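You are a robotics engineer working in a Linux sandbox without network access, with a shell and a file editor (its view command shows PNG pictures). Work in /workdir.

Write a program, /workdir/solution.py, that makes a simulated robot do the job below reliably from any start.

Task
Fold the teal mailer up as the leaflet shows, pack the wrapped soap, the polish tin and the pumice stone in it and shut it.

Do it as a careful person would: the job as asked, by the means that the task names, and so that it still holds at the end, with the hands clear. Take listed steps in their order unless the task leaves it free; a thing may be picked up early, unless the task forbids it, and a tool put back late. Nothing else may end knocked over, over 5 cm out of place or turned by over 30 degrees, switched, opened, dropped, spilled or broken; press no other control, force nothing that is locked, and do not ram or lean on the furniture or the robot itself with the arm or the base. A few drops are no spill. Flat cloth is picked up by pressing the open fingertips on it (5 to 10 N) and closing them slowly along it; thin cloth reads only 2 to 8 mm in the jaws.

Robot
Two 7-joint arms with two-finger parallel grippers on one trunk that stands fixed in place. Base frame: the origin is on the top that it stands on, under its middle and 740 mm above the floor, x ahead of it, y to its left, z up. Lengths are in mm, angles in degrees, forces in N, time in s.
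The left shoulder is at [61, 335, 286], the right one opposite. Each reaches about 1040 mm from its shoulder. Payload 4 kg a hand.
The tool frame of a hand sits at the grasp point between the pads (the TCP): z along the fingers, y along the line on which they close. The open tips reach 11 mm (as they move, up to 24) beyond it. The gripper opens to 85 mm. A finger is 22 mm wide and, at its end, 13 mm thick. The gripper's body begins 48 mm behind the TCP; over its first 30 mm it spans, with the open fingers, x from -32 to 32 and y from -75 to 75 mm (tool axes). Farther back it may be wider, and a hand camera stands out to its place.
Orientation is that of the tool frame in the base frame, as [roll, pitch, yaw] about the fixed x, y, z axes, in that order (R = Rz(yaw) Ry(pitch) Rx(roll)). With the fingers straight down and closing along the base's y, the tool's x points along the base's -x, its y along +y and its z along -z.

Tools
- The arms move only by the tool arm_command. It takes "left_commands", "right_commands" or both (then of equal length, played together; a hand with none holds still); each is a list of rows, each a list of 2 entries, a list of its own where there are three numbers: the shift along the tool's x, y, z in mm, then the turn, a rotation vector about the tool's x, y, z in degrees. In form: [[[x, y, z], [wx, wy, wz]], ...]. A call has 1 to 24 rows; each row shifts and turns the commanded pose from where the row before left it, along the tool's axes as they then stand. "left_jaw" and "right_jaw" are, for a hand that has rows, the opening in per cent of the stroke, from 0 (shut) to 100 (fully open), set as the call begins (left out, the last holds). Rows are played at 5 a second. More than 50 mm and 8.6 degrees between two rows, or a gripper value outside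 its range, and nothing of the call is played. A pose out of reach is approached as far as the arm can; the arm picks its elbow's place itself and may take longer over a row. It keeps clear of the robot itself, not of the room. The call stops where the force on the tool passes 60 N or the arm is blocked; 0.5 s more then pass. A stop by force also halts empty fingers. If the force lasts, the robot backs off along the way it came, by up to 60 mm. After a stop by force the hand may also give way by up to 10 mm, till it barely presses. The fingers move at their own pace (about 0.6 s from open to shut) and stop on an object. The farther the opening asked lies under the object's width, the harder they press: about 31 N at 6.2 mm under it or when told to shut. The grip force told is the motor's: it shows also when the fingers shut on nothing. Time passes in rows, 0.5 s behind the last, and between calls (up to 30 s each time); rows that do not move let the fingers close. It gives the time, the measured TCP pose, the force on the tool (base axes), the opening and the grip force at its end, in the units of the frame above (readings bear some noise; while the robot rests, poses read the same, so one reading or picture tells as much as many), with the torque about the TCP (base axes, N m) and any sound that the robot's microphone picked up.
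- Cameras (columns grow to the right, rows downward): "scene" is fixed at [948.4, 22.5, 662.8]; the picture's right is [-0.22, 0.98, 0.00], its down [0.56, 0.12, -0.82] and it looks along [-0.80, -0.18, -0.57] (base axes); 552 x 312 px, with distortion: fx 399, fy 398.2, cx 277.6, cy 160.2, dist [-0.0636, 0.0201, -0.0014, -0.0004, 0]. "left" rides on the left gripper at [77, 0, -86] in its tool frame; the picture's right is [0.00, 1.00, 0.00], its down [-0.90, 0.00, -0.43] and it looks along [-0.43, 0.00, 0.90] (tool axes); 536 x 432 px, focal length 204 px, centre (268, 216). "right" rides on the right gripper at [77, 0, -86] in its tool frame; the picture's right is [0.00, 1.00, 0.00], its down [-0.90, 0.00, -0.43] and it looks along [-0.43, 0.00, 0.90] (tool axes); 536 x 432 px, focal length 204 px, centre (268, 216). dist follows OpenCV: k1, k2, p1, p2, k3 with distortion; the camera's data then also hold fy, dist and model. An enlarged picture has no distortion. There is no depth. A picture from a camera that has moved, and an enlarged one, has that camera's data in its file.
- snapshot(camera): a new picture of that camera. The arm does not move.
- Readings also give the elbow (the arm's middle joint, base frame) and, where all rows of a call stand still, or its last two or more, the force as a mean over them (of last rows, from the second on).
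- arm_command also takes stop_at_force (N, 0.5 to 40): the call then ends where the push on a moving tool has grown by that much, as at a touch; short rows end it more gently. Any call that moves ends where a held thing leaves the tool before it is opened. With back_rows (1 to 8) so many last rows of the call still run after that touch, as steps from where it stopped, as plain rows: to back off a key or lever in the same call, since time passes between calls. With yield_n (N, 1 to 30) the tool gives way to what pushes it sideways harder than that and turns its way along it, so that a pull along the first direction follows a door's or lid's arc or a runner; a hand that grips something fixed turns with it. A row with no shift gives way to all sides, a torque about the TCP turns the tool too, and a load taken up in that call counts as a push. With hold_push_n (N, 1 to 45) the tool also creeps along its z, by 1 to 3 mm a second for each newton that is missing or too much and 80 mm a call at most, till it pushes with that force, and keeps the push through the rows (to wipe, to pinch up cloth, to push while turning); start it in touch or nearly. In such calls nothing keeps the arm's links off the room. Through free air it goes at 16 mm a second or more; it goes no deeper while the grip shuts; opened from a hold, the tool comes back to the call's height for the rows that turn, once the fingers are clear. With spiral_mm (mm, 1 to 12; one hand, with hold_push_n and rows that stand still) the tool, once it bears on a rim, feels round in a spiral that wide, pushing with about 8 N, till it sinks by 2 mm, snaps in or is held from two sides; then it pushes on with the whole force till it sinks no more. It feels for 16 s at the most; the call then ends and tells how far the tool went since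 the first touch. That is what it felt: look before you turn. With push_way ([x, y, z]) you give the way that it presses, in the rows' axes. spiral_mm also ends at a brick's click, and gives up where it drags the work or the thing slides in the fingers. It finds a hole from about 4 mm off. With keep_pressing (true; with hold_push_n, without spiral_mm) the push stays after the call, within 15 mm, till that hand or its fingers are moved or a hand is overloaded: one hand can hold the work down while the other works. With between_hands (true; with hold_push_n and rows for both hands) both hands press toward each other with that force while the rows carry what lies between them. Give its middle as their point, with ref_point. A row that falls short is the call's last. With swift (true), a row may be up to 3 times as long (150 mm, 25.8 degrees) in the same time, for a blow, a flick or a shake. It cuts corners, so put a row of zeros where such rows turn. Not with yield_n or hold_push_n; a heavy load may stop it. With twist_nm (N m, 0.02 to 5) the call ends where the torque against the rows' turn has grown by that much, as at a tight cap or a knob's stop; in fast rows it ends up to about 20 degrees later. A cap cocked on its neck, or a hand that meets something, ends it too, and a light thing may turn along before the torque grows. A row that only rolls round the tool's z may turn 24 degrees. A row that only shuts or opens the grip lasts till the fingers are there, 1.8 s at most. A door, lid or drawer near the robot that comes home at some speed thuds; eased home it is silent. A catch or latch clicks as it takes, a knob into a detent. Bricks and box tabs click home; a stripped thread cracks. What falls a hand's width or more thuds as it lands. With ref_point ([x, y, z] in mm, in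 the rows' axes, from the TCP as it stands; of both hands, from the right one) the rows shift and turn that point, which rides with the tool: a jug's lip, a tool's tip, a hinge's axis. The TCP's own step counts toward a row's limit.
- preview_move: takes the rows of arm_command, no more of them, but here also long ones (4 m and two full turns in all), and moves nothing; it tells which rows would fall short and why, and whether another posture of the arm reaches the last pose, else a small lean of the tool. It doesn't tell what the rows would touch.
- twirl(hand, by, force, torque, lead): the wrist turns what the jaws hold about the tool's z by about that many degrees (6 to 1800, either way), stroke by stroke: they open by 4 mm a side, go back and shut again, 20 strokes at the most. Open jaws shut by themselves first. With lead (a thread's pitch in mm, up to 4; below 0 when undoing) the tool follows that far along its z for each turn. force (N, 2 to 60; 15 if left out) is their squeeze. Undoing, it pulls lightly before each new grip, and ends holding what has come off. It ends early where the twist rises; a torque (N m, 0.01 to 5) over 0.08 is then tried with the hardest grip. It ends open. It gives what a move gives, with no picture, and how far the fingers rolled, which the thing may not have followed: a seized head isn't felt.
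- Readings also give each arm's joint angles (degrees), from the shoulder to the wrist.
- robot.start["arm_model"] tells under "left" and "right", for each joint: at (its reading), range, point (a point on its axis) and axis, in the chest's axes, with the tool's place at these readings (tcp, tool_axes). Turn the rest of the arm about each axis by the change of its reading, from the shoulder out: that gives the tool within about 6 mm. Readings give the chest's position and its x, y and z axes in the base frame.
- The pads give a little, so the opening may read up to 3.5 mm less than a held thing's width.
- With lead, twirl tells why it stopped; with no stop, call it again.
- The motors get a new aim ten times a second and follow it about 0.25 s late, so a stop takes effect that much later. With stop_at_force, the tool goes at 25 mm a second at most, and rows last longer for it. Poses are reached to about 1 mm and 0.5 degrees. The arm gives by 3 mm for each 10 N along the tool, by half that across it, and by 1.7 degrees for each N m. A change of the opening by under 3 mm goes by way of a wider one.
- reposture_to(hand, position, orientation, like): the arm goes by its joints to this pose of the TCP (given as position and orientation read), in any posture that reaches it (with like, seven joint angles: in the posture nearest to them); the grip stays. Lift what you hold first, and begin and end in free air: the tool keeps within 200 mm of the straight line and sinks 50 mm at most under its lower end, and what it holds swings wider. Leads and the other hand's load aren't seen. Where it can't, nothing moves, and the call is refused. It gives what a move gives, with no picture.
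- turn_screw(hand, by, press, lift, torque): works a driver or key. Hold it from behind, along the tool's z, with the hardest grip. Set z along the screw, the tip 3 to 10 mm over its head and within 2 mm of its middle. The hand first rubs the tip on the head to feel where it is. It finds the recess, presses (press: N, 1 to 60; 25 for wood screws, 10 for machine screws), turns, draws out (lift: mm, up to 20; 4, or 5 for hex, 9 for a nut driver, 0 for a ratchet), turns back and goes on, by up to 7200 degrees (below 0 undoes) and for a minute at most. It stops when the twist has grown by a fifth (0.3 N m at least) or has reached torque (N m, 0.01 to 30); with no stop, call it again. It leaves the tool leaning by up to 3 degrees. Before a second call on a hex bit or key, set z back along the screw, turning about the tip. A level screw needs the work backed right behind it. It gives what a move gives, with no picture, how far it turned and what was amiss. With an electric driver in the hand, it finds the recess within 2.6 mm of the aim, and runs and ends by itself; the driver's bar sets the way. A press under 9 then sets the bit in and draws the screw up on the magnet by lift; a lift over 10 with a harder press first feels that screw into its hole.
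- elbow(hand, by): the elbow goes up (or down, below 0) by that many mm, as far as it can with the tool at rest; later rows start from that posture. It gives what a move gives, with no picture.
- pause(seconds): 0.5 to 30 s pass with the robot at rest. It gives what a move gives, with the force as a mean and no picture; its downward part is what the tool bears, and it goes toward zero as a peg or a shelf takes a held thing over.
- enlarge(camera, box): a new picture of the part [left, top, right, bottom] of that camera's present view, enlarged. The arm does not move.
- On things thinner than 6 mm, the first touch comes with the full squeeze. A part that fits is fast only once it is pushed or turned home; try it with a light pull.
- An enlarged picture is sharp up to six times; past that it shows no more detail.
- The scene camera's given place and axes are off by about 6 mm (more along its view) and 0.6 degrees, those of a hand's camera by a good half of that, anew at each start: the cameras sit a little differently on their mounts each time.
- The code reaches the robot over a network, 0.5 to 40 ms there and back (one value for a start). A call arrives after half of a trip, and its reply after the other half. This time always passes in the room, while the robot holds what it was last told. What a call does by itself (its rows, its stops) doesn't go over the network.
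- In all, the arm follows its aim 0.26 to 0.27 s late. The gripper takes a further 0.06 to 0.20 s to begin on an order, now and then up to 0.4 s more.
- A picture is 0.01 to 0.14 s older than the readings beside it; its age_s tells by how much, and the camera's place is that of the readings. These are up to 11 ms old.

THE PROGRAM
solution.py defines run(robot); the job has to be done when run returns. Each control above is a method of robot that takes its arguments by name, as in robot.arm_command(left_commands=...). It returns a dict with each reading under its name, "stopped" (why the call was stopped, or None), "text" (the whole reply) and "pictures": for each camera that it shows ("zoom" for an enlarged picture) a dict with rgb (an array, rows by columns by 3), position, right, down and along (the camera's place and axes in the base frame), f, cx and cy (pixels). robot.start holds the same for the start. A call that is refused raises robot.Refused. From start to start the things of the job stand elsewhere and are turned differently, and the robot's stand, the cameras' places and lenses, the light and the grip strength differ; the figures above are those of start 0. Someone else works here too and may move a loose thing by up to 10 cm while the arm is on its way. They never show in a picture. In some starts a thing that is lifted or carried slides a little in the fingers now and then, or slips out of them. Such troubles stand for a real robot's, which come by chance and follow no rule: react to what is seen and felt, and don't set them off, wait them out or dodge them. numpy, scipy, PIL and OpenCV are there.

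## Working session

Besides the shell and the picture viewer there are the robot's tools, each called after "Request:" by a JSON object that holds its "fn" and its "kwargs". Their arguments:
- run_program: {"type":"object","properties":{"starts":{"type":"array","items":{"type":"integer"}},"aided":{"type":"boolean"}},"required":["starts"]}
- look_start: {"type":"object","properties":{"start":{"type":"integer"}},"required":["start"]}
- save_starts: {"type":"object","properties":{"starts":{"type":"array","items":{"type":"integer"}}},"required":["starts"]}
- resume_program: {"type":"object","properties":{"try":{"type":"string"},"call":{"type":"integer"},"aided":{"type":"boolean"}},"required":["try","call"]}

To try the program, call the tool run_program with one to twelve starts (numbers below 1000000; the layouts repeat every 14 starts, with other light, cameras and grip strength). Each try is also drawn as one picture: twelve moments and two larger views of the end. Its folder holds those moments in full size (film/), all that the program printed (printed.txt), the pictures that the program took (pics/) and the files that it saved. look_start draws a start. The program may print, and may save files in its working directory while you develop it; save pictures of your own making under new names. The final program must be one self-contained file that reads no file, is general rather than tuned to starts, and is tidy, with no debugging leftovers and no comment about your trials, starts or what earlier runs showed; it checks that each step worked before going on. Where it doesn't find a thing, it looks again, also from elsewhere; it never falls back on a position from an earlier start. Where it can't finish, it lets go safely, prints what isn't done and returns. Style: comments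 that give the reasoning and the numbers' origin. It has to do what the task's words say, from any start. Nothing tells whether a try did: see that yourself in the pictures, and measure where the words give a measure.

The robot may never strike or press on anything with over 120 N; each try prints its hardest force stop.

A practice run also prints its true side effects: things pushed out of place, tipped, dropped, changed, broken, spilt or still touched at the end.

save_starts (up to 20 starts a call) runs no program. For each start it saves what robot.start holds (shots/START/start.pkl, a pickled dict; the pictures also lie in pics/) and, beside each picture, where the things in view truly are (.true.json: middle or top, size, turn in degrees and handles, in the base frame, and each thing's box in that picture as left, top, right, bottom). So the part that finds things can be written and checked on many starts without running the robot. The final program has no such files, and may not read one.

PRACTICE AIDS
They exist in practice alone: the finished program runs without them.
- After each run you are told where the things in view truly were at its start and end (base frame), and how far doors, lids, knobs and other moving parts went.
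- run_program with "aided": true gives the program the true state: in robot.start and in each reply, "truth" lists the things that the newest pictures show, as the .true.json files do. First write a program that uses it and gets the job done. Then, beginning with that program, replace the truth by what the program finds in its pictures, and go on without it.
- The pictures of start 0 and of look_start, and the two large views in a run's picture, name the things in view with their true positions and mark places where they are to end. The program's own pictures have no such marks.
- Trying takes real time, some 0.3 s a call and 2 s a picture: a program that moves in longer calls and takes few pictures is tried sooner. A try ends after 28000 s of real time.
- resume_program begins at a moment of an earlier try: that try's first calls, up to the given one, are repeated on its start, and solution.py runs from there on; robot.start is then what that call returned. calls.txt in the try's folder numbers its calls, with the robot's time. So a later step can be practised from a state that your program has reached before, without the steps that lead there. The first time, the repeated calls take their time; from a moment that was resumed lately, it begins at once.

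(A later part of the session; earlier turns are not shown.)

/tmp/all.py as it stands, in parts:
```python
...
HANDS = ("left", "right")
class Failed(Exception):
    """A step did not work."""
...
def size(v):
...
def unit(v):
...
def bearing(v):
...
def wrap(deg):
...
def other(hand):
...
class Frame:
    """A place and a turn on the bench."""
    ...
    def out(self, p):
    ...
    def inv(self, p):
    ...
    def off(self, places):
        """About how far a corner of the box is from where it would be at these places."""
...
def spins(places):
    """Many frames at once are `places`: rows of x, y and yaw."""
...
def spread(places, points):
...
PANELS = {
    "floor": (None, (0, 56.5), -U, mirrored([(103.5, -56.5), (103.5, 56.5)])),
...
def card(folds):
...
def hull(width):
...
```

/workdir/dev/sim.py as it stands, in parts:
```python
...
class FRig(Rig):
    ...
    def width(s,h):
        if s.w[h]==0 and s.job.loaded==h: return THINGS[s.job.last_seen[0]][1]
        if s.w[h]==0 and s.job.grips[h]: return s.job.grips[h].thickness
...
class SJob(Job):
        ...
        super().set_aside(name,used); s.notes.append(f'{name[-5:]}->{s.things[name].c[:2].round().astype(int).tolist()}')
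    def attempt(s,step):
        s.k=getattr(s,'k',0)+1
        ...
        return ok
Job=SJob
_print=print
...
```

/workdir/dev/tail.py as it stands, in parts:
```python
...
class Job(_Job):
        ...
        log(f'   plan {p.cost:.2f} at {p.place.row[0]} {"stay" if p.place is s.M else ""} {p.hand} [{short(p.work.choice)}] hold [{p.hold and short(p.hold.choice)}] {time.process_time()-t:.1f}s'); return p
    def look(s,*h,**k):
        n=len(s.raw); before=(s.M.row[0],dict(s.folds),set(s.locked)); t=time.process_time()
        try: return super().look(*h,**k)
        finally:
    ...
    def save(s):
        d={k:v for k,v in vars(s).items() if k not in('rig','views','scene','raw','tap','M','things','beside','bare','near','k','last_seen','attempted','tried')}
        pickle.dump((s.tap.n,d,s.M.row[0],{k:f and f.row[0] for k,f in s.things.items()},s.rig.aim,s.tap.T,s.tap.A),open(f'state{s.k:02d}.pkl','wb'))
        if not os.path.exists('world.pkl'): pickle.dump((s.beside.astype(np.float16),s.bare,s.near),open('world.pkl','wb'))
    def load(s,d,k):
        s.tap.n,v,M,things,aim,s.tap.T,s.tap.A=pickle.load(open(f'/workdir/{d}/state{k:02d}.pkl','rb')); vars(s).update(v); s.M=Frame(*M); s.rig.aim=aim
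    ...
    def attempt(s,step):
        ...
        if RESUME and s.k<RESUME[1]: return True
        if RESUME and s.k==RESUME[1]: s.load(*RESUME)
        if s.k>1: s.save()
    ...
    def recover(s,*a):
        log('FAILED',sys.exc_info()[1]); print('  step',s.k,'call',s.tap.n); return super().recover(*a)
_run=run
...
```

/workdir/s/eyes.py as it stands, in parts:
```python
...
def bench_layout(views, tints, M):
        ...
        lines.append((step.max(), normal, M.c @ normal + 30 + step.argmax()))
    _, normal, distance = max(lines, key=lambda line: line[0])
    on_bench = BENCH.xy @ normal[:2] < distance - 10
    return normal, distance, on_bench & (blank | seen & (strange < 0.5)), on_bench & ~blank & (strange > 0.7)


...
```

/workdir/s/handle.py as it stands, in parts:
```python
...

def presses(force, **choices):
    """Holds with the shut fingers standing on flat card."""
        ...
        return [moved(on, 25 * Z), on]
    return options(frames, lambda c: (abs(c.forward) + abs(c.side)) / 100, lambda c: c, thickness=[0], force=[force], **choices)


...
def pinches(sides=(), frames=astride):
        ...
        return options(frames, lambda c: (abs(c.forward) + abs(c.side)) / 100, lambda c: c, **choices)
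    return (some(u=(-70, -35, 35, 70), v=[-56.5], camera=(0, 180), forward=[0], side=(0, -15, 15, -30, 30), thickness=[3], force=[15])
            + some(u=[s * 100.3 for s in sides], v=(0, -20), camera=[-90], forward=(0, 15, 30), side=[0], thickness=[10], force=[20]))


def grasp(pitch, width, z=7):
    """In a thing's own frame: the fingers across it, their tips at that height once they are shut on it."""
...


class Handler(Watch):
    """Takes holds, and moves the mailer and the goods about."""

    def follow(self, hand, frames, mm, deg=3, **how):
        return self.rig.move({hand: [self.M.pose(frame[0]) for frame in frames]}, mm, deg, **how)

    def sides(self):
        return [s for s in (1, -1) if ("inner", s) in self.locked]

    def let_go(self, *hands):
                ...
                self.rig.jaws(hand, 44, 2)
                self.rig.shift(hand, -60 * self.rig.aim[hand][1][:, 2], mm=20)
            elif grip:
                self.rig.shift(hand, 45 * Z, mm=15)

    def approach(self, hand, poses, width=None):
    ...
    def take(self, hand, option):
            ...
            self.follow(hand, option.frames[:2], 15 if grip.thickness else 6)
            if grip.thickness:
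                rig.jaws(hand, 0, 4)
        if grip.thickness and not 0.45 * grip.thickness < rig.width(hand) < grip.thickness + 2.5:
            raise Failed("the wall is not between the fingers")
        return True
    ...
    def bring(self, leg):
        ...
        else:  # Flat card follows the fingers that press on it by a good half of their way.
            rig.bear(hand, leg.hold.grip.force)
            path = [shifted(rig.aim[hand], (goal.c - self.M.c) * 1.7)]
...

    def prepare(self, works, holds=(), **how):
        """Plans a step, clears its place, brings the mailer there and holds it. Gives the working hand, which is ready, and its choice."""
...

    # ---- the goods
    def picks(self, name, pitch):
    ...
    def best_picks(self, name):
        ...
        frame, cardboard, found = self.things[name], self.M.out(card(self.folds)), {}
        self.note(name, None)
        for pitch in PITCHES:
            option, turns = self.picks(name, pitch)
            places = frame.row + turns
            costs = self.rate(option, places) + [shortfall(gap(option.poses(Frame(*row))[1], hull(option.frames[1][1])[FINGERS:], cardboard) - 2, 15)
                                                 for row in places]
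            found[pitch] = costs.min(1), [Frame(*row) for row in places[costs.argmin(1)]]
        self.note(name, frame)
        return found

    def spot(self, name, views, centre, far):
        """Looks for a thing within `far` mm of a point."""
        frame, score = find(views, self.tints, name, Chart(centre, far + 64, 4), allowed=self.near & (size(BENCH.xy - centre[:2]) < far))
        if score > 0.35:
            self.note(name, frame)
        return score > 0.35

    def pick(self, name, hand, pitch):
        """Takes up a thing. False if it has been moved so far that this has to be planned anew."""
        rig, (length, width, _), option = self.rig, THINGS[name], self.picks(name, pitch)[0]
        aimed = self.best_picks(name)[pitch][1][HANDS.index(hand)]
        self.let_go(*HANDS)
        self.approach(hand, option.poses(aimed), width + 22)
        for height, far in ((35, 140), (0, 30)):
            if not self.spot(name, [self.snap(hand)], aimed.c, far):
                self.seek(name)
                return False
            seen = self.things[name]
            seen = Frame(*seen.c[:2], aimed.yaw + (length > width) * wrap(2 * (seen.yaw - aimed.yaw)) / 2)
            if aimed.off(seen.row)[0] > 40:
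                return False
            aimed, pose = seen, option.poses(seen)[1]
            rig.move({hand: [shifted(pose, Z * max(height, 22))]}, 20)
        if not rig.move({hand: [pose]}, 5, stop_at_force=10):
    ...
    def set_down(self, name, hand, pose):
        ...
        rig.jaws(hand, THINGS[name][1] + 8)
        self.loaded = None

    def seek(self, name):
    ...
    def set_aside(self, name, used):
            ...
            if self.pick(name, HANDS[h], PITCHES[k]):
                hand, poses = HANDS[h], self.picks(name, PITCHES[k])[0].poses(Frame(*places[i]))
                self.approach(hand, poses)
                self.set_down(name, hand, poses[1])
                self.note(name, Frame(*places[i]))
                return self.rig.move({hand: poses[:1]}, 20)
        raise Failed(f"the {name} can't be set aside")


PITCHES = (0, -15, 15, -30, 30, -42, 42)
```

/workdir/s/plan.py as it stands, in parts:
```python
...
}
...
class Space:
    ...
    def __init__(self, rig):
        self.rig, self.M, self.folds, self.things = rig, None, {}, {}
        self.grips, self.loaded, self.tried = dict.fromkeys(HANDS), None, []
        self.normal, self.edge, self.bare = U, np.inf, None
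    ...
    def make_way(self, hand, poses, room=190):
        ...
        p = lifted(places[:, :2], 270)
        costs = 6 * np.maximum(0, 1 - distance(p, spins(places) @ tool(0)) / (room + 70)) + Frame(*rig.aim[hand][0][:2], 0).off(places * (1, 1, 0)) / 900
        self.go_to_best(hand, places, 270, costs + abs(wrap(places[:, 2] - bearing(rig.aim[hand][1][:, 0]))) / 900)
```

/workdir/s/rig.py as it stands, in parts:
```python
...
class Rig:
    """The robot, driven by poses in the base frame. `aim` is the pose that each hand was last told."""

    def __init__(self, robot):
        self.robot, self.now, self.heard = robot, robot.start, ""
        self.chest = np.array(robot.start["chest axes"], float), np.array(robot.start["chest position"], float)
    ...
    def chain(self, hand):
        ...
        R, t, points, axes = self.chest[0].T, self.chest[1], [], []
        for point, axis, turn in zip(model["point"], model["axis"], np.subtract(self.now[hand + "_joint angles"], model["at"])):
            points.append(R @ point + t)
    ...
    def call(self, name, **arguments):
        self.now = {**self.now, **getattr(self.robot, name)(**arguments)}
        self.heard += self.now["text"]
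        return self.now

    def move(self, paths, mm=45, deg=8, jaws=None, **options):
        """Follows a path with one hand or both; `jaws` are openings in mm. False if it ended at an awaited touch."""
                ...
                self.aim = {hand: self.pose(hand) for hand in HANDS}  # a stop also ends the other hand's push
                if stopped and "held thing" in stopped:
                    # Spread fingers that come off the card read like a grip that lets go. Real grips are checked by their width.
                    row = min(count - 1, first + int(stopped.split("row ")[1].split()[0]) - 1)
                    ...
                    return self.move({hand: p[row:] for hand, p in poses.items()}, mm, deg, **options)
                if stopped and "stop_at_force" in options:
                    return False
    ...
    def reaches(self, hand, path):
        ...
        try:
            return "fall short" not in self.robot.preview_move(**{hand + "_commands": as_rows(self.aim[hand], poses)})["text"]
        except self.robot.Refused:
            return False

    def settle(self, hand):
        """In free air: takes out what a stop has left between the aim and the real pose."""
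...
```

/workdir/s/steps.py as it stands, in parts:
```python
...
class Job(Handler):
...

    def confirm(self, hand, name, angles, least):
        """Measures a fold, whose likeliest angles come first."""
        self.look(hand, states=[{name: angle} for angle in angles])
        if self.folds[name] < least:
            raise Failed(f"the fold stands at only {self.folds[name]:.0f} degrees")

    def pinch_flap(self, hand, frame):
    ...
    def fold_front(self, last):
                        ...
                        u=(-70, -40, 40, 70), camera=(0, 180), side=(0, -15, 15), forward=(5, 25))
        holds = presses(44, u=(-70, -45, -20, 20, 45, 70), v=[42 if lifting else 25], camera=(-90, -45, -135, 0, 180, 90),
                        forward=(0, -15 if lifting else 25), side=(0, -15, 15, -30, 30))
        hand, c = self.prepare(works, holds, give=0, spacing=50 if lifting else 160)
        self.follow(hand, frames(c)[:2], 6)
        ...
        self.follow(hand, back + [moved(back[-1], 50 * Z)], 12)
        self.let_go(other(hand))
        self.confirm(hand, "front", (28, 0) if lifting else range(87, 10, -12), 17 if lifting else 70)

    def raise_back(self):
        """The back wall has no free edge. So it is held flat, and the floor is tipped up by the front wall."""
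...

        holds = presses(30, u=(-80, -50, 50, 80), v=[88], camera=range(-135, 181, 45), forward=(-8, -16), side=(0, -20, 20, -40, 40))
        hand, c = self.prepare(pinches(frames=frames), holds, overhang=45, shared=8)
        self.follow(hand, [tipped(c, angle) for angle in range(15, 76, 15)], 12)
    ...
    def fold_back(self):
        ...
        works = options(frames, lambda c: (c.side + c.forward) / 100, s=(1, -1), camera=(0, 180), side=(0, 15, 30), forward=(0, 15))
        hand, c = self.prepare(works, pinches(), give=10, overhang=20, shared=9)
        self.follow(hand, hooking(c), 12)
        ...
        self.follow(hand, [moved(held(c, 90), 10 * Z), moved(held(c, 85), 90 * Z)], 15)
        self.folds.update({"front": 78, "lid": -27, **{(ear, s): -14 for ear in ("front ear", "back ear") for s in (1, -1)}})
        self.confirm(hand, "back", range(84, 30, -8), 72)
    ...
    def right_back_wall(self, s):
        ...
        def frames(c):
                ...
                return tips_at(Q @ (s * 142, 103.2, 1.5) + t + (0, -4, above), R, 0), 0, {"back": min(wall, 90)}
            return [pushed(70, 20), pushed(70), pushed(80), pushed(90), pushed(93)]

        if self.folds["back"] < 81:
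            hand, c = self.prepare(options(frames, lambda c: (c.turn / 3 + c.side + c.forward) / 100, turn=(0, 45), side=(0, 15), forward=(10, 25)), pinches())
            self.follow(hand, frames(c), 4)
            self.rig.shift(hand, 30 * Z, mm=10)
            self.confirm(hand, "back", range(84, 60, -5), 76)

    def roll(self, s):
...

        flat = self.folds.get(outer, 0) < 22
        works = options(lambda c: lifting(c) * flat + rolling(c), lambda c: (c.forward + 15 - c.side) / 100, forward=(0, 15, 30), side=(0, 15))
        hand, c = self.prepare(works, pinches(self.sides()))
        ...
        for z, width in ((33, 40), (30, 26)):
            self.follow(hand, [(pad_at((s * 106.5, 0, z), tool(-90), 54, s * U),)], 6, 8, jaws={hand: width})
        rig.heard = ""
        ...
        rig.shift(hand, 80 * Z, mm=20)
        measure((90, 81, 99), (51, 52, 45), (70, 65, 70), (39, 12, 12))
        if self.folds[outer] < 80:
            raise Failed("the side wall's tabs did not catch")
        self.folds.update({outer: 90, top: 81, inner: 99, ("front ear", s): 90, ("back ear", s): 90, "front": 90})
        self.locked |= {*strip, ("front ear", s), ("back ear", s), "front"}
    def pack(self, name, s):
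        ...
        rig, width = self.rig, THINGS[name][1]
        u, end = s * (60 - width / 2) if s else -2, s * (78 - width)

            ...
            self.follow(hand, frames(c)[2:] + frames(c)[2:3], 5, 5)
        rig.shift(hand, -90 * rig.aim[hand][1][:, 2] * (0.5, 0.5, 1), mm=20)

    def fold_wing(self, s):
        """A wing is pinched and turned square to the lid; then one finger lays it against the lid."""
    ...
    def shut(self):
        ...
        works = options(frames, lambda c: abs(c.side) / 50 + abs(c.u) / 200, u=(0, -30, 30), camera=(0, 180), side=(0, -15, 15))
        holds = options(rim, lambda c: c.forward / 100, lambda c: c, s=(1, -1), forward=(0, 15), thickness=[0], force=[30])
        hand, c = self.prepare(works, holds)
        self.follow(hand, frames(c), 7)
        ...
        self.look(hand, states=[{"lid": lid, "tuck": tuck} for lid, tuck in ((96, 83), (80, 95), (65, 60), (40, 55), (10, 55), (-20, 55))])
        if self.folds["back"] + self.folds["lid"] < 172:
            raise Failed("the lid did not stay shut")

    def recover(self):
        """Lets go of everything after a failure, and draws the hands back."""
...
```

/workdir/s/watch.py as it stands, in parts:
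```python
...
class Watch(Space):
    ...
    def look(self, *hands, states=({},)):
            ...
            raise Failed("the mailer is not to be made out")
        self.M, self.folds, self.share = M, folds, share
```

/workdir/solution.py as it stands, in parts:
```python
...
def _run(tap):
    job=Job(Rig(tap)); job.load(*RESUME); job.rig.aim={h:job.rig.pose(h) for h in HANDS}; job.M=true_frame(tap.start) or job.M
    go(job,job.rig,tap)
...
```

```bash
cd /workdir; cp -r s backup/s_$(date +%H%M); python3 - <<'E'
import re
def sub(f,a,b,n=1):
    s=open(f).read(); assert s.count(a)>=1,(f,a); assert n==0 or s.count(a)==n,(f,a,s.count(a)); open(f,'w').write(s.replace(a,b))
G,R,E_,P,W,H,S=[f's/{n}.py' for n in 'geo rig eyes plan watch handle steps'.split()]
# rig
sub(R,'''`aim` is the pose that each hand was last told."""''','''`aim` is the pose that each hand was last told, `loaded` the hand with one of the goods."""''')
sub(R,'self.robot, self.now, self.heard = robot, robot.start, ""','self.robot, self.now, self.heard, self.loaded = robot, robot.start, "", None')
sub(R,'''        self.now = {**self.now, **getattr(self.robot, name)(**arguments)}
''','''        try:
            self.now = {**self.now, **getattr(self.robot, name)(**arguments)}
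        except self.robot.Refused as refusal:
            raise Failed(f"the robot refused: {refusal}") from refusal
''')
sub(R,'''                if stopped and "held thing" in stopped:
                    # Spread fingers that come off the card read like a grip that lets go. Real grips are checked by their width.''','''                if stopped and "held thing" in stopped and self.loaded not in paths:
                    # Spread fingers that come off the card read like a grip that lets go. Grips on card are checked by their width.''')
sub(R,'if stopped and "stop_at_force" in options:','if stopped and "held thing" not in stopped and "stop_at_force" in options:')
sub(R,'''        try:
            return "fall short" not in self.robot.preview_move(**{hand + "_commands": as_rows(self.aim[hand], poses)})["text"]
        except self.robot.Refused:
            return False
''','''        try:
            return "fall short" not in self.robot.preview_move(**{hand + "_commands": as_rows(self.aim[hand], poses)})["text"]
        except self.robot.Refused:
            return False
''')
# eyes
sub(E_,'''    _, normal, distance = max(lines, key=lambda line: line[0])
''','''    _, normal, distance = max(lines, key=lambda line: line[0])
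    distance -= 4  # the bench's front face has the colour of its top
''')
# plan
sub(P,'self.grips, self.loaded, self.tried = dict.fromkeys(HANDS), None, []','self.grips, self.tried = dict.fromkeys(HANDS), []')
sub(P,'self.loaded','rig.loaded',0)
sub(P,'''        costs = 6 * np.maximum(0, 1 - distance(p, spins(places) @ tool(0)) / (room + 70)) + Frame(*rig.aim[hand][0][:2], 0).off(places * (1, 1, 0)) / 900
        self.go_to_best(hand, places, 270, costs + abs(wrap(places[:, 2] - bearing(rig.aim[hand][1][:, 0]))) / 900)
''','''        costs = 6 * np.maximum(0, 1 - distance(p, spins(places) @ tool(0)) / (room + 70))
        costs += (size(p - rig.aim[hand][0]) + abs(wrap(places[:, 2] - bearing(rig.aim[hand][1][:, 0])))) / 900
        if self.M:  # out of the scene camera's way
            sight = cKDTree(np.linspace(self.M.c, rig.robot.start["pictures"]["scene"]["position"], 30))
            costs += 0.6 * np.maximum(0, 1 - sight.query(p + 80 * Z)[0] / 220)
        self.go_to_best(hand, places, 270, costs)
''')
# watch
sub(W,'''        self.M, self.folds, self.share = M, folds, share''','''        self.M, self.folds, self.share = M, folds, share

    def reassess(self):
        """After a failure any flap may stand at any angle. Looks from all round, and changes a fold where that explains much teal."""
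        views = self.round_trip(self.M.out((0, 40, 0)), 270)
        M, folds = search(views, self.M.c, self.folds, 132, self.M.yaw + np.arange(-40, 41, 8))[0], dict(self.folds)
        M = min((fit(views, guess, folds, 8)[0] for guess in (self.M, M)), key=lambda frame: mismatch(views, frame, folds))
        for _ in range(2):
            for name in (name for name in PANELS if name != "floor" and name not in self.locked):
                was = folds.get(name, 0)
                best = min([was, *range(-30, 111, 10)], key=lambda a: mismatch(views, M, {**folds, name: a}) + 2 * (a != was) + abs(a - was) / 30)
                folds.update({name: best} if best != was else {})
            M, folds, share = fit(views, M, folds, 6, {name: 5 for name in folds if name not in self.locked})
        if share > 0.3:
            self.views, self.M, self.folds, self.share = views, M, folds, share''')
# handle
sub(H,'def presses(force, **choices):','def presses(**choices):')
sub(H,'thickness=[0], force=[force], **choices)','thickness=[0], **choices)')
sub(H,'thickness=[3], force=[15])','thickness=[3])')
sub(H,'thickness=[10], force=[20]))','thickness=[10]))')
sub(H,'presses(30, u=','presses(u=')
sub(H,'rig.bear(hand, leg.hold.grip.force)','rig.bear(hand, 30)')
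sub(H,'''                self.rig.shift(hand, -60 * self.rig.aim[hand][1][:, 2], mm=20)
''','''                self.rig.shift(hand, -60 * self.rig.aim[hand][1][:, 2], mm=20)
                if "front" not in self.locked:
                    self.folds["front"] = 82
''')
sub(H,'''            if grip.thickness:
                rig.jaws(hand, 0, 4)
''','''            if grip.thickness:
                rig.jaws(hand, 0, 4)
                self.folds["front"] = 90
''')
s=open(H).read()
a=s.index('    def prepare('); b=s.index('    # ---- the goods')
s=s[:a]+'''    def hold(self, hand, option, force):
        """Takes a hold and bears down on it. False if the mailer is not where it was."""
        taken = self.take(hand, option)
        if taken:
            self.rig.bear(hand, force)
        return taken

    def prepare(self, works, holds=(), force=15, **how):
        """Plans a step, clears its place, brings the mailer there and holds it. Gives the working hand, which is ready, and its choice."""
        for turn in range(12):
            plan = self.choose(works, holds, reluctance=0.1 * turn, **how)
            hand, holder = plan.hand, other(plan.hand)
            used = [spread(plan.place.row, points)[0] for points in (plan.moving, plan.work.cloud, *([plan.hold.cloud] if holds else []))]
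            leg = None if plan.place is self.M else self.route(plan.place, (hand, plan.work.grip) if plan.work.grip else (holder, holds and plan.hold.grip))
            if leg:
                used += list(spread(np.vstack([leg.places[1:], plan.place.row]), lowest(card(self.folds))))
            margins = dict(zip(OBSTACLES, self.margins(np.vstack(used))))
            blocking = min(THINGS, key=margins.get)
            if margins[blocking] < -2:
                self.set_aside(blocking, np.vstack(used))
            elif leg:
                self.bring(leg)
            else:
                self.attempted = plan.work.choice
                self.let_go(*[h for h, option in ((hand, plan.work), (holder, plan.hold)) if not option or option.grip != self.grips[h]])
                if not holds:
                    return hand, plan.work.choice
                if (self.hold(hand, plan.work, 0) and self.hold(holder, plan.hold, force) if plan.work.grip
                        else self.hold(holder, plan.hold, force) and self.hover(hand, plan.work)):
                    return hand, plan.work.choice
        raise Failed("the mailer does not come to rest at a good place")

'''+s[b:]
open(H,'w').write(s)
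sub(H,'''        self.note(name, None)
        self.loaded, self.last_seen = hand, (name, aimed)
        rig.shift(hand, 40 * Z, mm=12)
        self.check_load(name)
        return True

    def check_load(self, name):
        if not -7 < self.rig.width(self.loaded) - THINGS[name][1] < 5:
            raise Failed(f"the {name} is not between the fingers")
''','''        self.note(name, None)
        rig.loaded, self.load = hand, (name, aimed, option)
        rig.shift(hand, 40 * Z, mm=12)
        self.check_load(name)
        return True

    def carries(self, name):
        return -7 < self.rig.width(self.rig.loaded) - THINGS[name][1] < 5

    def check_load(self, name):
        if not self.carries(name):
            raise Failed(f"the {name} is not between the fingers")

    def unload(self):
        """After a failure: puts a held thing back where it was taken. One that has slipped out is looked for under the hand."""
        rig, hand, (name, frame, option) = self.rig, self.rig.loaded, self.load
        try:
            self.check_load(name)
            self.put(name, hand, option, frame)
        except Failed:
            if self.carries(name):
                raise
            rig.loaded = None
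            self.note(name, Frame(*rig.aim[hand][0][:2], frame.yaw))
            self.seek(name)

    def put(self, name, hand, option, frame):
        poses = option.poses(frame)
        self.approach(hand, poses)
        self.set_down(name, hand, poses[1])
        self.note(name, frame)
        self.rig.move({hand: poses[:1]}, 20)
''')
sub(H,'        self.loaded = None\n','        rig.loaded = None\n')
sub(H,'''                hand, poses = HANDS[h], self.picks(name, PITCHES[k])[0].poses(Frame(*places[i]))
                self.approach(hand, poses)
                self.set_down(name, hand, poses[1])
                self.note(name, Frame(*places[i]))
                return self.rig.move({hand: poses[:1]}, 20)
''','''                return self.put(name, HANDS[h], self.picks(name, PITCHES[k])[0], Frame(*places[i]))
''')
sub(H,'''

PITCHES = (0, -15, 15, -30, 30, -42, 42)
''','')
sub(H,'''def grasp(pitch''','''PITCHES = (0, -15, 15, -30, 30, -42, 42)  # how the hand may lean along a thing that it takes


def grasp(pitch''')
sub(H,'''    """Takes holds, and moves the mailer and the goods about."""
''','''    """Takes holds, and moves the mailer and the goods about."""

    def __init__(self, rig):
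        super().__init__(rig)
        self.load, self.attempted, self.packed = None, None, set()
''')
# steps
sub(S,'''    def confirm(self, hand, name, angles, least):
        """Measures a fold, whose likeliest angles come first."""
        self.look(hand, states=[{name: angle} for angle in angles])
        if self.folds[name] < least:
            raise Failed(f"the fold stands at only {self.folds[name]:.0f} degrees")
''','''    def measure(self, hand, name, angles):
        """Measures a fold, whose likeliest angles come first."""
        self.look(hand, states=[{name: angle} for angle in angles])
''')
s=open(S).read()
s=re.sub(r'self\.confirm\((.*), (\d+ if lifting else 70|\d+)\)\n',r'self.measure(\1)\n',s); open(S,'w').write(s)
sub(S,'presses(44, u=(-70, -45, -20, 20, 45, 70), v=[42 if lifting else 25]','presses(u=(-70, -45, -20, 20, 45, 70), v=[29 if lifting else 25]')
sub(S,'self.prepare(works, holds, give=0,','self.prepare(works, holds, 44, give=0,')
sub(S,'presses(30, u=','presses(u=')
sub(S,'self.prepare(pinches(frames=frames), holds, overhang','self.prepare(pinches(frames=frames), holds, 30, overhang')
sub(S,'self.prepare(works, pinches(), give=10,','self.prepare(works, pinches(), 0, give=10,')
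sub(S,'''        self.let_go(other(hand))
        self.measure(hand, "front",''','''        self.let_go(other(hand))
        if not lifting:  # the ears have met the end strips and are bent back
            self.folds.update({("front ear", s): -22 for s in (1, -1)})
        self.measure(hand, "front",''')
sub(S,'''self.folds.update({"front": 78, "lid": -27, **{(ear, s): -14 for ear in ("front ear", "back ear") for s in (1, -1)}})''','''self.folds.update({"lid": -27, ("back ear", 1): -16, ("back ear", -1): -16})''')
sub(S,'''        if self.folds["back"] < 81:
            hand, c = self.prepare(options(frames, lambda c: (c.turn / 3 + c.side + c.forward) / 100, turn=(0, 45), side=(0, 15), forward=(10, 25)), pinches())
            self.follow(hand, frames(c), 4)
            self.rig.shift(hand, 30 * Z, mm=10)
            self.measure(hand, "back", range(84, 60, -5))
''','''        first = self.folds["back"] - 3
        works = options(frames, lambda c: (c.turn / 3 + c.side + c.forward) / 100, turn=(0, 45), side=(0, 15), forward=(10, 25))
        hand, c = self.prepare(works, pinches())
        self.follow(hand, frames(c), 4)
        self.rig.shift(hand, 30 * Z, mm=10)
        self.measure(hand, "back", range(84, 60, -5))
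''')
sub(S,'[pushed(70, 20), pushed(70), pushed(80), pushed(90), pushed(93)]','[pushed(first, 20), pushed(first), pushed(80), pushed(90), pushed(93)]')
sub(S,'''        flat = self.folds.get(outer, 0) < 22
''','''        if self.folds["back"] < 81 and not self.sides():
            self.right_back_wall(s)
        flat = bool(self.folds.get(outer, 0) < 22)
''')
sub(S,'tool(-90), 54, s * U),)], 6, 8','tool(-90), width, s * U),)], 6, 8')
sub(S,'measure((90, 81, 99), (51, 52, 45),','measure((90, 81, 99), (52, 37, 70), (51, 52, 45),')
sub(S,'''        self.folds.update({outer: 90, top: 81, inner: 99, ("front ear", s): 90, ("back ear", s): 90, "front": 90})''','''        self.folds.update({outer: 90, top: 81, inner: 99, ("front ear", s): 90, ("back ear", s): 90, "front": 90})''')
sub(S,'thickness=[0], force=[30])\n        hand, c = self.prepare(works, holds)','thickness=[0])\n        hand, c = self.prepare(works, holds, 30)')
sub(S,'''        if self.folds["back"] + self.folds["lid"] < 172:
            raise Failed("the lid did not stay shut")
''','')
sub(S,'''        rig.shift(hand, -90 * rig.aim[hand][1][:, 2] * (0.5, 0.5, 1), mm=20)
''','''        rig.shift(hand, -90 * rig.aim[hand][1][:, 2] * (0.5, 0.5, 1), mm=20)
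        self.packed.add(name)
''')
sub(S,'if s else -2,','if s else 1,')
s=open(S).read()
s=s[:s.index('    def recover(')]+'''    def stages(self):
        """The steps, each with its name, its means and its test. Within a stage an earlier step is done again if it has come undone."""
        def step(name, done, do, *arguments):
            return SimpleNamespace(name=name, done=done, do=functools.partial(do, *arguments), tries=0)

        def at(name, least):
            return lambda: self.folds.get(name, 0) >= least

        def side(s, word):
            return [*(step(f"fold the {word} {wall} ear", at((wall + " ear", s), 70), self.fold_ear, wall, s) for wall in ("front", "back")),
                    step(f"roll the {word} side wall", lambda: s in self.sides(), self.roll, s)]

        def packing(name, s):
            return step(f"pack the {name}", lambda: name in self.packed, self.pack, name, s)

        return [
            [step("find the mailer and the goods", lambda: self.bare is not None, self.survey)],
            [step("lift the front wall", at("front", 17), self.fold_front, 60), step("fold the front wall", at("front", 70), self.fold_front, 160)],
            [step("raise the back wall", at("back", 20), self.raise_back), step("fold the back wall", at("back", 72), self.fold_back)],
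            side(1, "first"), side(-1, "second"), list(map(packing, THINGS, (1, -1, 0))),
            [step("fold the first wing", at(("wing", 1), 80), self.fold_wing, 1), step("fold the second wing", at(("wing", -1), 80), self.fold_wing, -1),
             step("fold the tuck flap", at("tuck", 35), self.fold_tuck),
             step("shut the lid", lambda: self.folds.get("back", 0) + self.folds.get("lid", 0) > 172, self.shut)],
        ]

    def recover(self):
        """After a failure: lets go of the card, draws the hands back, gets rid of a load, and sees how things stand."""
        rig = self.rig
        for hand in HANDS:
            rig.aim[hand], self.grips[hand] = rig.pose(hand), None
            if rig.aim[hand][0][2] < 200:
                with contextlib.suppress(Failed):
                    if hand != rig.loaded and 1 < rig.width(hand) < 30:
                        rig.jaws(hand, 44)
                    rig.shift(hand, -75 * unit(rig.aim[hand][1][:, 2] - Z), mm=12)
        with contextlib.suppress(Failed):
            if rig.loaded:
                self.unload()
            if self.M:
                self.reassess()

    def attempt(self, step):
        self.attempted, step.tries = None, step.tries + 1
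        try:
            step.do()
            if not step.done():
                raise Failed("it did not hold")
        except Failed as failure:
            print(f"Could not {step.name}: {failure}")
            self.tried.append(self.attempted)
            self.recover()

    def complete(self, stage):
        """Gives each step up to four tries, in another way if there is a good one."""
        self.tried = []
        while not stage[-1].done() or not all(step.done() for step in stage):
            step = next(step for step in stage if not step.done())
            if step.tries == 4:
                return False
            self.attempt(step)
        return True

    def stand_clear(self):
        for hand in HANDS:
            with contextlib.suppress(Failed):
                self.let_go(hand)
                if self.M:
                    self.make_way(hand, [(self.M.out(100 * Z), tool(0))], room=260)


def run(robot):
    job = Job(Rig(robot))
    stages = job.stages()
    for i, stage in enumerate(stages):
        if not job.complete(stage):
            print("Not done:", ", ".join(step.name for later in stages[i:] for step in later if not step.done()))
            break
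    job.stand_clear()
'''
s=s.replace('while not stage[-1].done() or not all(step.done() for step in stage):','while not all(step.done() for step in stage):')
open(S,'w').write(s)
# dev tail
T='dev/tail.py'
s=open(T).read()
a=s.index('    def attempt(s,step):'); b=s.index('    def recover(')
s=s[:a]+'''    def complete(s,stage):
        s.g=getattr(s,'g',0)+1
        if RESUME and not getattr(s,'res',0):
            if s.g<pickle.load(open(f'/workdir/{RESUME[0]}/state{RESUME[1]:02d}.pkl','rb'))[1]['g']: return True
            s.load(*RESUME); s.k=RESUME[1]-1; s.res=1
        if s.g>STOP: return False
        return super().complete(stage)
    def attempt(s,step):
        s.k+=1
        if s.bare is not None: s.save()
        log(f'=== {s.k} {step.name} call {s.tap.n} t {s.tap.t:.0f} cpu {time.process_time():.0f}'); return super().attempt(step)
    def reassess(s):
        s.look(fn=super().reassess)
    def pack(s,*a):
        super().pack(*a); t=s.tap.T.get('teal mailer'); M=Frame(*t['centre'][:2],t['yaw'])
        log('   packed',*[(n[-5:],M.inv([*s.tap.T[n]['centre'][:2],0])[:2].round().tolist(),s.tap.T[n]['centre'][2:],round(s.tap.T[n]['yaw']-M.yaw)) for n in s.packed])
'''+s[b:]
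s=s.replace("def look(s,*h,**k):","def look(s,*h,fn=None,**k):").replace("try: return super().look(*h,**k)","try: return fn() if fn else super().look(*h,**k)")
s=s.replace("'k','last_seen','attempted','tried')","'k','load','attempted','tried','res')").replace("def load(s,d,k)","def restore(s,d,k)").replace("s.load(*RESUME)","s.restore(*RESUME)")
s=s.replace("log('FAILED',sys.exc_info()[1]); print('  step',s.k,'call',s.tap.n);","log('FAILED',sys.exc_info()[1]);")
open(T,'w').write(s)
sub('x','job.load(','job.restore(')
T='dev/sim.py'
sub(T,"if s.w[h]==0 and s.job.loaded==h: return THINGS[s.job.last_seen[0]][1]","if s.w[h]==0 and s.loaded==h: return THINGS[s.job.load[0]][1]")
s=open(T).read()
a=s.index('    def attempt(s,step):'); b=s.index('Job=SJob')
s=s[:a]+'''    def reassess(s): pass
    def complete(s,stage):
        s.g=getattr(s,'g',0)+1
        return s.g<=STOP and super().complete(stage)
    def attempt(s,step):
        s.notes=[]; s.last=None; t=time.time(); super().attempt(step)
        if s.last and (VERB or s.notes or s.last.cost>1.3): print(f'  {step.name[-22:]:22} {s.last.cost:.2f} {s.last.hand[0]} {time.time()-t:.0f}s',*s.notes)
'''+s[b:]
open(T,'w').write(s)
E
grep -n "confirm\|self.measure" s/steps.py; ./b; OMP_NUM_THREADS=1 python3 dev/sim.py 3
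```

```text
78:        self.measure(hand, "front", (28, 0) if lifting else range(87, 10, -12))
100:        self.measure(other(hand), "back", (34, 40, 28, 21, 14, 7, 0))
137:        self.measure(hand, "back", range(84, 30, -8))
164:        self.measure(hand, name, (93, 60, 30, 0))
181:        self.measure(hand, "back", range(84, 60, -5))
330:        self.measure(hand, name, range(96, -5, -16))
351:        self.measure(hand, "tuck", range(53, -5, -13))
built
== layout 3 [266. -64.  79.]
  lift the front wall    3.13 r 7s
  raise the back wall    0.74 r 14s carryR(0.2)->[322, -144, 90]
  fold the back wall     1.34 l 3s
  ld the first front ear 0.10 l 3s carryR(0.0)->[283, -144, 90]
  d the second front ear 0.10 r 11s carryL(0.0)->[257, -48, 105]
Could not fold the second back ear: the right hand finds no way
Could not fold the second back ear: the right hand finds no way
  ld the second back ear 1.55 r 20s
  ld the second back ear 1.67 r 20s
  pack the polish tin    0.41 r 1s h tin->[278, 254]
  fold the first wing    0.79 l 8s carryR(0.2)->[257, -48, 75]
  fold the second wing   1.04 r 9s carryR(0.1)->[283, 24, 90]
  cpu 137 robot 503
```

```bash
cd /workdir; python3 - <<'E'
s=open('dev/sim.py').read()
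s=s.replace("    def reassess(s): pass\n","""    def reassess(s): pass
    def travel(s,hand,poses,width=None):
        try: return super().travel(hand,poses,width)
        except Failed:
            if '-t' in sys.argv and traceback.extract_stack()[-2].name!='go_to_best':
                rig=s.rig; partner=other(hand); w=rig.width(hand) if width is None else width
                print('NO WAY',hand,'from',rig.aim[hand][0].round(),round(bearing(rig.aim[hand][1][:,0])),'to',poses[0][0].round(),round(bearing(poses[0][1][:,0])),poses[0][1][:,2].round(2),'partner',rig.aim[partner][0].round(),rig.aim[partner][1][:,2].round(2),s.grips[partner] and short(s.grips[partner]),s.M.row[0])
                for path in list(s.ways(hand,poses[0]))[::5][:14]:
                    ps=[rig.aim[hand]]+between(rig.aim[hand],path,30,10); p,R=stacked(ps); cb=s.M.out(card(s.folds))
                    f=lambda m:'%d(%d,%d)@%.1f'%(m.min(),m[0],m[-1],m.argmin()/len(m))
                    am=s.arm_margins(hand,p,R); mg=s.margins(skin_at(round(w))@R.transpose(0,2,1)+p[:,None])
                    print('   slack',f(am[:,0]),'mast',f(am[:,1]),list(OBSTACLES)[mg.min(0).argmin()],f(mg[:,mg.min(0).argmin()]),'arm',f(arm_gap(s.arm(hand,p,R),s.arm(partner,*rig.aim[partner]))),'card',f(np.array([gap(q,hull(w),cb) for q in ps])),'hand',f(np.array([hand_gap(q,w,rig.aim[partner],rig.width(partner)) for q in ps])))
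            raise
""")
open('dev/sim.py','w').write(s)
E
(OMP_NUM_THREADS=1 python3 dev/sim.py 3 -t -s5 > /tmp/a.txt; ) & OMP_NUM_THREADS=1 python3 dev/sim.py 0 5 -t -s3 > /tmp/b.txt; wait; head -24 /tmp/a.txt; grep -v "^   slack" /tmp/b.txt; grep -A8 "NO WAY" /tmp/b.txt | head -40
```

```text
== layout 3 [266. -64.  79.]
  lift the front wall    3.13 r 10s
  raise the back wall    0.74 r 15s carryR(0.2)->[322, -144, 90]
  fold the back wall     1.34 l 3s
  ld the first front ear 0.10 l 3s carryR(0.0)->[283, -144, 90]
  d the second front ear 0.10 r 12s carryL(0.0)->[257, -48, 105]
NO WAY right from [ 313. -167.  108.] 15 to [ 180. -247.   52.] -48 [-0.7  0.3 -0.7] partner [231.  49.  50.] [ 0.  0. -1.] u=100.3 v=0 cam=-90 for=0 sid=0 [256.9 -48.  105. ]
   slack 70(70,71)@0.0 mast 230(230,255)@0.0 rods 25(162,25)@0.9 arm 131(131,291)@0.0 card 6(30,17)@0.6 hand 30(30,30)@0.0
   slack 69(70,71)@0.6 mast 230(230,255)@0.0 rods -2(162,25)@0.6 arm 131(131,291)@0.0 card 17(30,17)@0.9 hand 30(30,30)@0.0
   slack 36(70,71)@0.6 mast 230(230,255)@0.1 rods -2(162,25)@0.8 arm 131(131,291)@0.0 card 17(30,17)@1.0 hand 30(30,30)@0.0
   slack 67(70,71)@0.6 mast 230(230,255)@0.2 rods 25(162,25)@0.9 arm 131(131,291)@0.0 card 10(30,17)@0.8 hand 30(30,30)@0.0
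   slack 44(70,71)@0.7 mast 230(230,255)@0.1 rods 25(162,25)@1.0 arm 131(131,291)@0.0 card 10(30,17)@0.9 hand 30(30,30)@0.0
   slack -36(70,71)@0.5 mast 230(230,255)@0.2 rods -2(162,25)@0.8 arm 131(131,291)@0.1 card 17(30,17)@1.0 hand 30(30,30)@0.0
   slack -36(70,71)@0.5 mast 230(230,255)@0.2 rods -2(162,25)@0.8 arm 131(131,291)@0.1 card 17(30,17)@1.0 hand 30(30,30)@0.0
   slack 69(70,71)@0.7 mast 230(230,255)@0.0 rods -2(162,25)@0.7 arm 131(131,291)@0.0 card 17(30,17)@0.9 hand 30(30,30)@0.0
   slack 67(70,71)@0.7 mast 230(230,255)@0.1 rods 25(162,25)@0.9 arm 131(131,291)@0.0 card 10(30,17)@0.8 hand 30(30,30)@0.0
   slack -36(70,71)@0.6 mast 230(230,255)@0.2 rods -2(162,25)@0.9 arm 131(131,291)@0.1 card 17(30,17)@1.0 hand 30(30,30)@0.0
   slack 18(70,71)@0.4 mast 230(230,255)@0.0 rods 25(162,25)@0.9 arm 131(131,291)@0.0 card 4(30,17)@0.4 hand 30(30,30)@0.0
   slack 36(70,71)@0.6 mast 230(230,255)@0.1 rods -2(162,25)@0.8 arm 131(131,291)@0.0 card 17(30,17)@1.0 hand 30(30,30)@0.0
   slack 44(70,71)@0.7 mast 230(230,255)@0.1 rods 25(162,25)@1.0 arm 131(131,291)@0.0 card 10(30,17)@0.9 hand 30(30,30)@0.0
   slack 64(70,71)@0.5 mast 230(230,255)@0.0 rods -2(162,25)@0.8 arm 131(131,291)@0.0 card 17(30,17)@1.0 hand 30(30,30)@0.0
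Could not fold the second back ear: the right hand finds no way
NO WAY right from [ 313. -167.  183.] 15 to [ 180. -247.   52.] -48 [-0.7  0.3 -0.7] partner [301.   6.  52.] [ 0.1 -0.2 -1. ] u=35 v=-56.5 cam=0 for=0 sid=15 [256.9 -48.  105. ]
   slack 71(107,71)@0.9 mast 230(230,255)@0.0 rods 25(162,25)@0.9 arm 154(154,311)@0.0 card 4(30,17)@0.6 hand 30(30,30)@0.0
== layout 0 [ 136. -167.   48.]
  lift the front wall    1.21 r 13s carryL(0.2)->[181, -212, 48]
NO WAY left from [358.  10.  68.] -108 to [-202. -154.  123.] 180 [ 0.  0. -1.] partner [ 380. -329.  270.] [ 0.  0. -1.] None [ 180.7 -212.1   47.7]
NO WAY left from [358.  10.  68.] -108 to [-202. -154.  123.] 180 [ 0.  0. -1.] partner [ 300. -745.  270.] [ 0.  0. -1.] None [ 180.7 -212.1   47.7]
Could not fold the front wall: the left hand finds no way
  fold the front wall    4.81 r 16s
NO WAY left from [358.  10.  68.] -108 to [-202. -154.  123.] 180 [ 0.  0. -1.] partner [ 300. -745.  270.] [ 0.  0. -1.] None [ 180.7 -212.1   47.7]
NO WAY left from [358.  10.  68.] -108 to [-202. -154.  123.] 180 [ 0.  0. -1.] partner [ 300. -745.  270.] [ 0.  0. -1.] None [ 180.7 -212.1   47.7]
Could not fold the front wall: the left hand finds no way
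  fold the front wall    4.81 r 15s
NO WAY left from [358.  10.  68.] -108 to [-202. -154.  123.] 180 [ 0.  0. -1.] partner [ 300. -745.  270.] [ 0.  0. -1.] None [ 180.7 -212.1   47.7]
NO WAY left from [358.  10.  68.] -108 to [-202. -154.  123.] 180 [ 0.  0. -1.] partner [ 300. -745.  270.] [ 0.  0. -1.] None [ 180.7 -212.1   47.7]
Could not fold the front wall: the left hand finds no way
  fold the front wall    4.81 r 15s
NO WAY left from [358.  10.  68.] -108 to [-202. -154.  123.] 180 [ 0.  0. -1.] partner [ 300. -745.  270.] [ 0.  0. -1.] None [ 180.7 -212.1   47.7]
NO WAY left from [358.  10.  68.] -108 to [-202. -154.  123.] 180 [ 0.  0. -1.] partner [ 300. -745.  270.] [ 0.  0. -1.] None [ 180.7 -212.1   47.7]
Could not fold the front wall: the left hand finds no way
  fold the front wall    4.81 r 15s
  cpu 74 robot 105
== layout 5 [237.  23.  84.]
  lift the front wall    2.69 l 10s
  raise the back wall    0.41 l 17s carryL(0.0)->[378, 0, 90]
  fold the back wall     0.24 r 4s carryL(-0.2)->[287, 0, 150]
  cpu 38 robot 141
NO WAY left from [358.  10.  68.] -108 to [-202. -154.  123.] 180 [ 0.  0. -1.] partner [ 380. -329.  270.] [ 0.  0. -1.] None [ 180.7 -212.1   47.7]
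   slack 103(104,103)@1.0 mast -69(189,24)@0.6 mast -21(246,156)@0.6 arm 142(242,215)@0.6 card 30(30,30)@0.0 hand 30(30,30)@0.0
   slack 101(104,103)@0.9 mast -71(189,24)@0.6 mast -21(246,156)@0.6 arm 142(242,215)@0.6 card 30(30,30)@0.0 hand 30(30,30)@0.0
   slack 83(104,103)@0.9 mast -61(189,24)@0.7 feet 21(297,196)@0.6 arm 54(242,215)@0.6 card 30(30,30)@0.0 hand 30(30,30)@0.0
   slack 83(104,103)@0.9 mast -67(189,24)@0.7 mast -21(246,156)@0.6 arm 143(242,215)@0.6 card 30(30,30)@0.0 hand 30(30,30)@0.0
   slack 65(104,103)@0.8 mast -67(189,24)@0.6 feet 21(297,196)@0.6 arm 54(242,215)@0.6 card 30(30,30)@0.0 hand 30(30,30)@0.0
   slack 41(104,103)@0.8 mast -68(189,24)@0.6 mast -21(246,156)@0.6 arm 147(242,215)@0.6 card 30(30,30)@0.0 hand 30(30,30)@0.0
   slack 41(104,103)@0.8 mast -70(189,24)@0.7 feet 21(297,196)@0.6 arm 57(242,215)@0.6 card 30(30,30)@0.0 hand 30(30,30)@0.0
   slack 93(104,103)@0.6 mast -73(189,24)@0.7 feet -45(297,196)@0.6 arm -21(242,215)@0.6 card 30(30,30)@0.0 hand 30(30,30)@0.0
--
NO WAY left from [358.  10.  68.] -108 to [-202. -154.  123.] 180 [ 0.  0. -1.] partner [ 300. -745.  270.] [ 0.  0. -1.] None [ 180.7 -212.1   47.7]
   slack 103(104,103)@1.0 mast -69(189,24)@0.6 mast -21(246,156)@0.6 arm 142(352,215)@0.6 card 30(30,30)@0.0 hand 30(30,30)@0.0
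   slack 101(104,103)@0.9 mast -71(189,24)@0.6 mast -21(246,156)@0.6 arm 142(352,215)@0.6 card 30(30,30)@0.0 hand 30(30,30)@0.0
   slack 83(104,103)@0.9 mast -61(189,24)@0.7 feet 21(297,196)@0.6 arm 63(352,215)@0.6 card 30(30,30)@0.0 hand 30(30,30)@0.0
   slack 83(104,103)@0.9 mast -67(189,24)@0.7 mast -21(246,156)@0.6 arm 148(352,215)@0.6 card 30(30,30)@0.0 hand 30(30,30)@0.0
   slack 65(104,103)@0.8 mast -67(189,24)@0.6 feet 21(297,196)@0.6 arm 86(352,215)@0.6 card 30(30,30)@0.0 hand 30(30,30)@0.0
   slack 41(104,103)@0.8 mast -68(189,24)@0.6 mast -21(246,156)@0.6 arm 197(352,215)@0.6 card 30(30,30)@0.0 hand 30(30,30)@0.0
   slack 41(104,103)@0.8 mast -70(189,24)@0.7 feet 21(297,196)@0.6 arm 113(352,215)@0.6 card 30(30,30)@0.0 hand 30(30,30)@0.0
   slack 93(104,103)@0.6 mast -73(189,24)@0.7 feet -45(297,196)@0.6 arm -21(352,215)@0.6 card 30(30,30)@0.0 hand 30(30,30)@0.0
--
NO WAY left from [358.  10.  68.] -108 to [-202. -154.  123.] 180 [ 0.  0. -1.] partner [ 300. -745.  270.] [ 0.  0. -1.] None [ 180.7 -212.1   47.7]
   slack 103(104,103)@1.0 mast -69(189,24)@0.6 mast -21(246,156)@0.6 arm 142(352,215)@0.6 card 30(30,30)@0.0 hand 30(30,30)@0.0
   slack 101(104,103)@0.9 mast -71(189,24)@0.6 mast -21(246,156)@0.6 arm 142(352,215)@0.6 card 30(30,30)@0.0 hand 30(30,30)@0.0
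   slack 83(104,103)@0.9 mast -61(189,24)@0.7 feet 21(297,196)@0.6 arm 63(352,215)@0.6 card 30(30,30)@0.0 hand 30(30,30)@0.0
   slack 83(104,103)@0.9 mast -67(189,24)@0.7 mast -21(246,156)@0.6 arm 148(352,215)@0.6 card 30(30,30)@0.0 hand 30(30,30)@0.0
   slack 65(104,103)@0.8 mast -67(189,24)@0.6 feet 21(297,196)@0.6 arm 86(352,215)@0.6 card 30(30,30)@0.0 hand 30(30,30)@0.0
   slack 41(104,103)@0.8 mast -68(189,24)@0.6 mast -21(246,156)@0.6 arm 197(352,215)@0.6 card 30(30,30)@0.0 hand 30(30,30)@0.0
   slack 41(104,103)@0.8 mast -70(189,24)@0.7 feet 21(297,196)@0.6 arm 113(352,215)@0.6 card 30(30,30)@0.0 hand 30(30,30)@0.0
   slack 93(104,103)@0.6 mast -73(189,24)@0.7 feet -45(297,196)@0.6 arm -21(352,215)@0.6 card 30(30,30)@0.0 hand 30(30,30)@0.0
--
NO WAY left from [358.  10.  68.] -108 to [-202. -154.  123.] 180 [ 0.  0. -1.] partner [ 300. -745.  270.] [ 0.  0. -1.] None [ 180.7 -212.1   47.7]
   slack 103(104,103)@1.0 mast -69(189,24)@0.6 mast -21(246,156)@0.6 arm 142(352,215)@0.6 card 30(30,30)@0.0 hand 30(30,30)@0.0
   slack 101(104,103)@0.9 mast -71(189,24)@0.6 mast -21(246,156)@0.6 arm 142(352,215)@0.6 card 30(30,30)@0.0 hand 30(30,30)@0.0
   slack 83(104,103)@0.9 mast -61(189,24)@0.7 feet 21(297,196)@0.6 arm 63(352,215)@0.6 card 30(30,30)@0.0 hand 30(30,30)@0.0
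   slack 83(104,103)@0.9 mast -67(189,24)@0.7 mast -21(246,156)@0.6 arm 148(352,215)@0.6 card 30(30,30)@0.0 hand 30(30,30)@0.0
   slack 65(104,103)@0.8 mast -67(189,24)@0.6 feet 21(297,196)@0.6 arm 86(352,215)@0.6 card 30(30,30)@0.0 hand 30(30,30)@0.0
   slack 41(104,103)@0.8 mast -68(189,24)@0.6 mast -21(246,156)@0.6 arm 197(352,215)@0.6 card 30(30,30)@0.0 hand 30(30,30)@0.0
   slack 41(104,103)@0.8 mast -70(189,24)@0.7 feet 21(297,196)@0.6 arm 113(352,215)@0.6 card 30(30,30)@0.0 hand 30(30,30)@0.0
   slack 93(104,103)@0.6 mast -73(189,24)@0.7 feet -45(297,196)@0.6 arm -21(352,215)@0.6 card 30(30,30)@0.0 hand 30(30,30)@0.0
--
```

```bash
cd /workdir; cat > /tmp/e1.py <<'E'
def run(robot):
    rig=Rig(robot); rig.unwind()
    def rep(h):
        pts=rig.chain(h)[0]; L=np.vstack([np.linspace(a,b,20) for a,b in ((pts[1],pts[3]),(pts[3],pts[5]))])
        print(h,rig.pose(h)[0].round(),'elbow',np.round(rig.now[h+'_elbow']),'mastd',size(L[:,:2]).min().round(),'model',size(links(rig.shoulder[h],*rig.pose(h))[:,:2]).min().round(),'F',rig.force(h).round(),np.round(rig.now[h+'_joint angles']))
    rig.move({'left':[((np.array([350,600,300.])),tool(45))],'right':[(np.array([300,0,250.]),tool(50))]})
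    rep('right')
    for p in [(150,150,200),(100,200,150),(70,225,130),(45,225,120),(25,225,120),(4,225,120),(4,225,60)]:
        path=[(np.array(p,float),tool(90))]
        t=robot.preview_move(right_commands=as_rows(rig.aim['right'],between(rig.aim['right'],path,1000,100)))['text']
        print(p,t[:300].replace('\n',' '))
        try: rig.move({'right':path},12)
        except Failed as e: print('F',e,rig.now['text'][:300])
        rep('right')
    for by in (-40,-40):
        r=rig.call('elbow',hand='right',by=by); rep('right')
    robot.snapshot(camera='scene')
E
./mk s/geo.py s/rig.py /tmp/e1.py
```

```text
built
```

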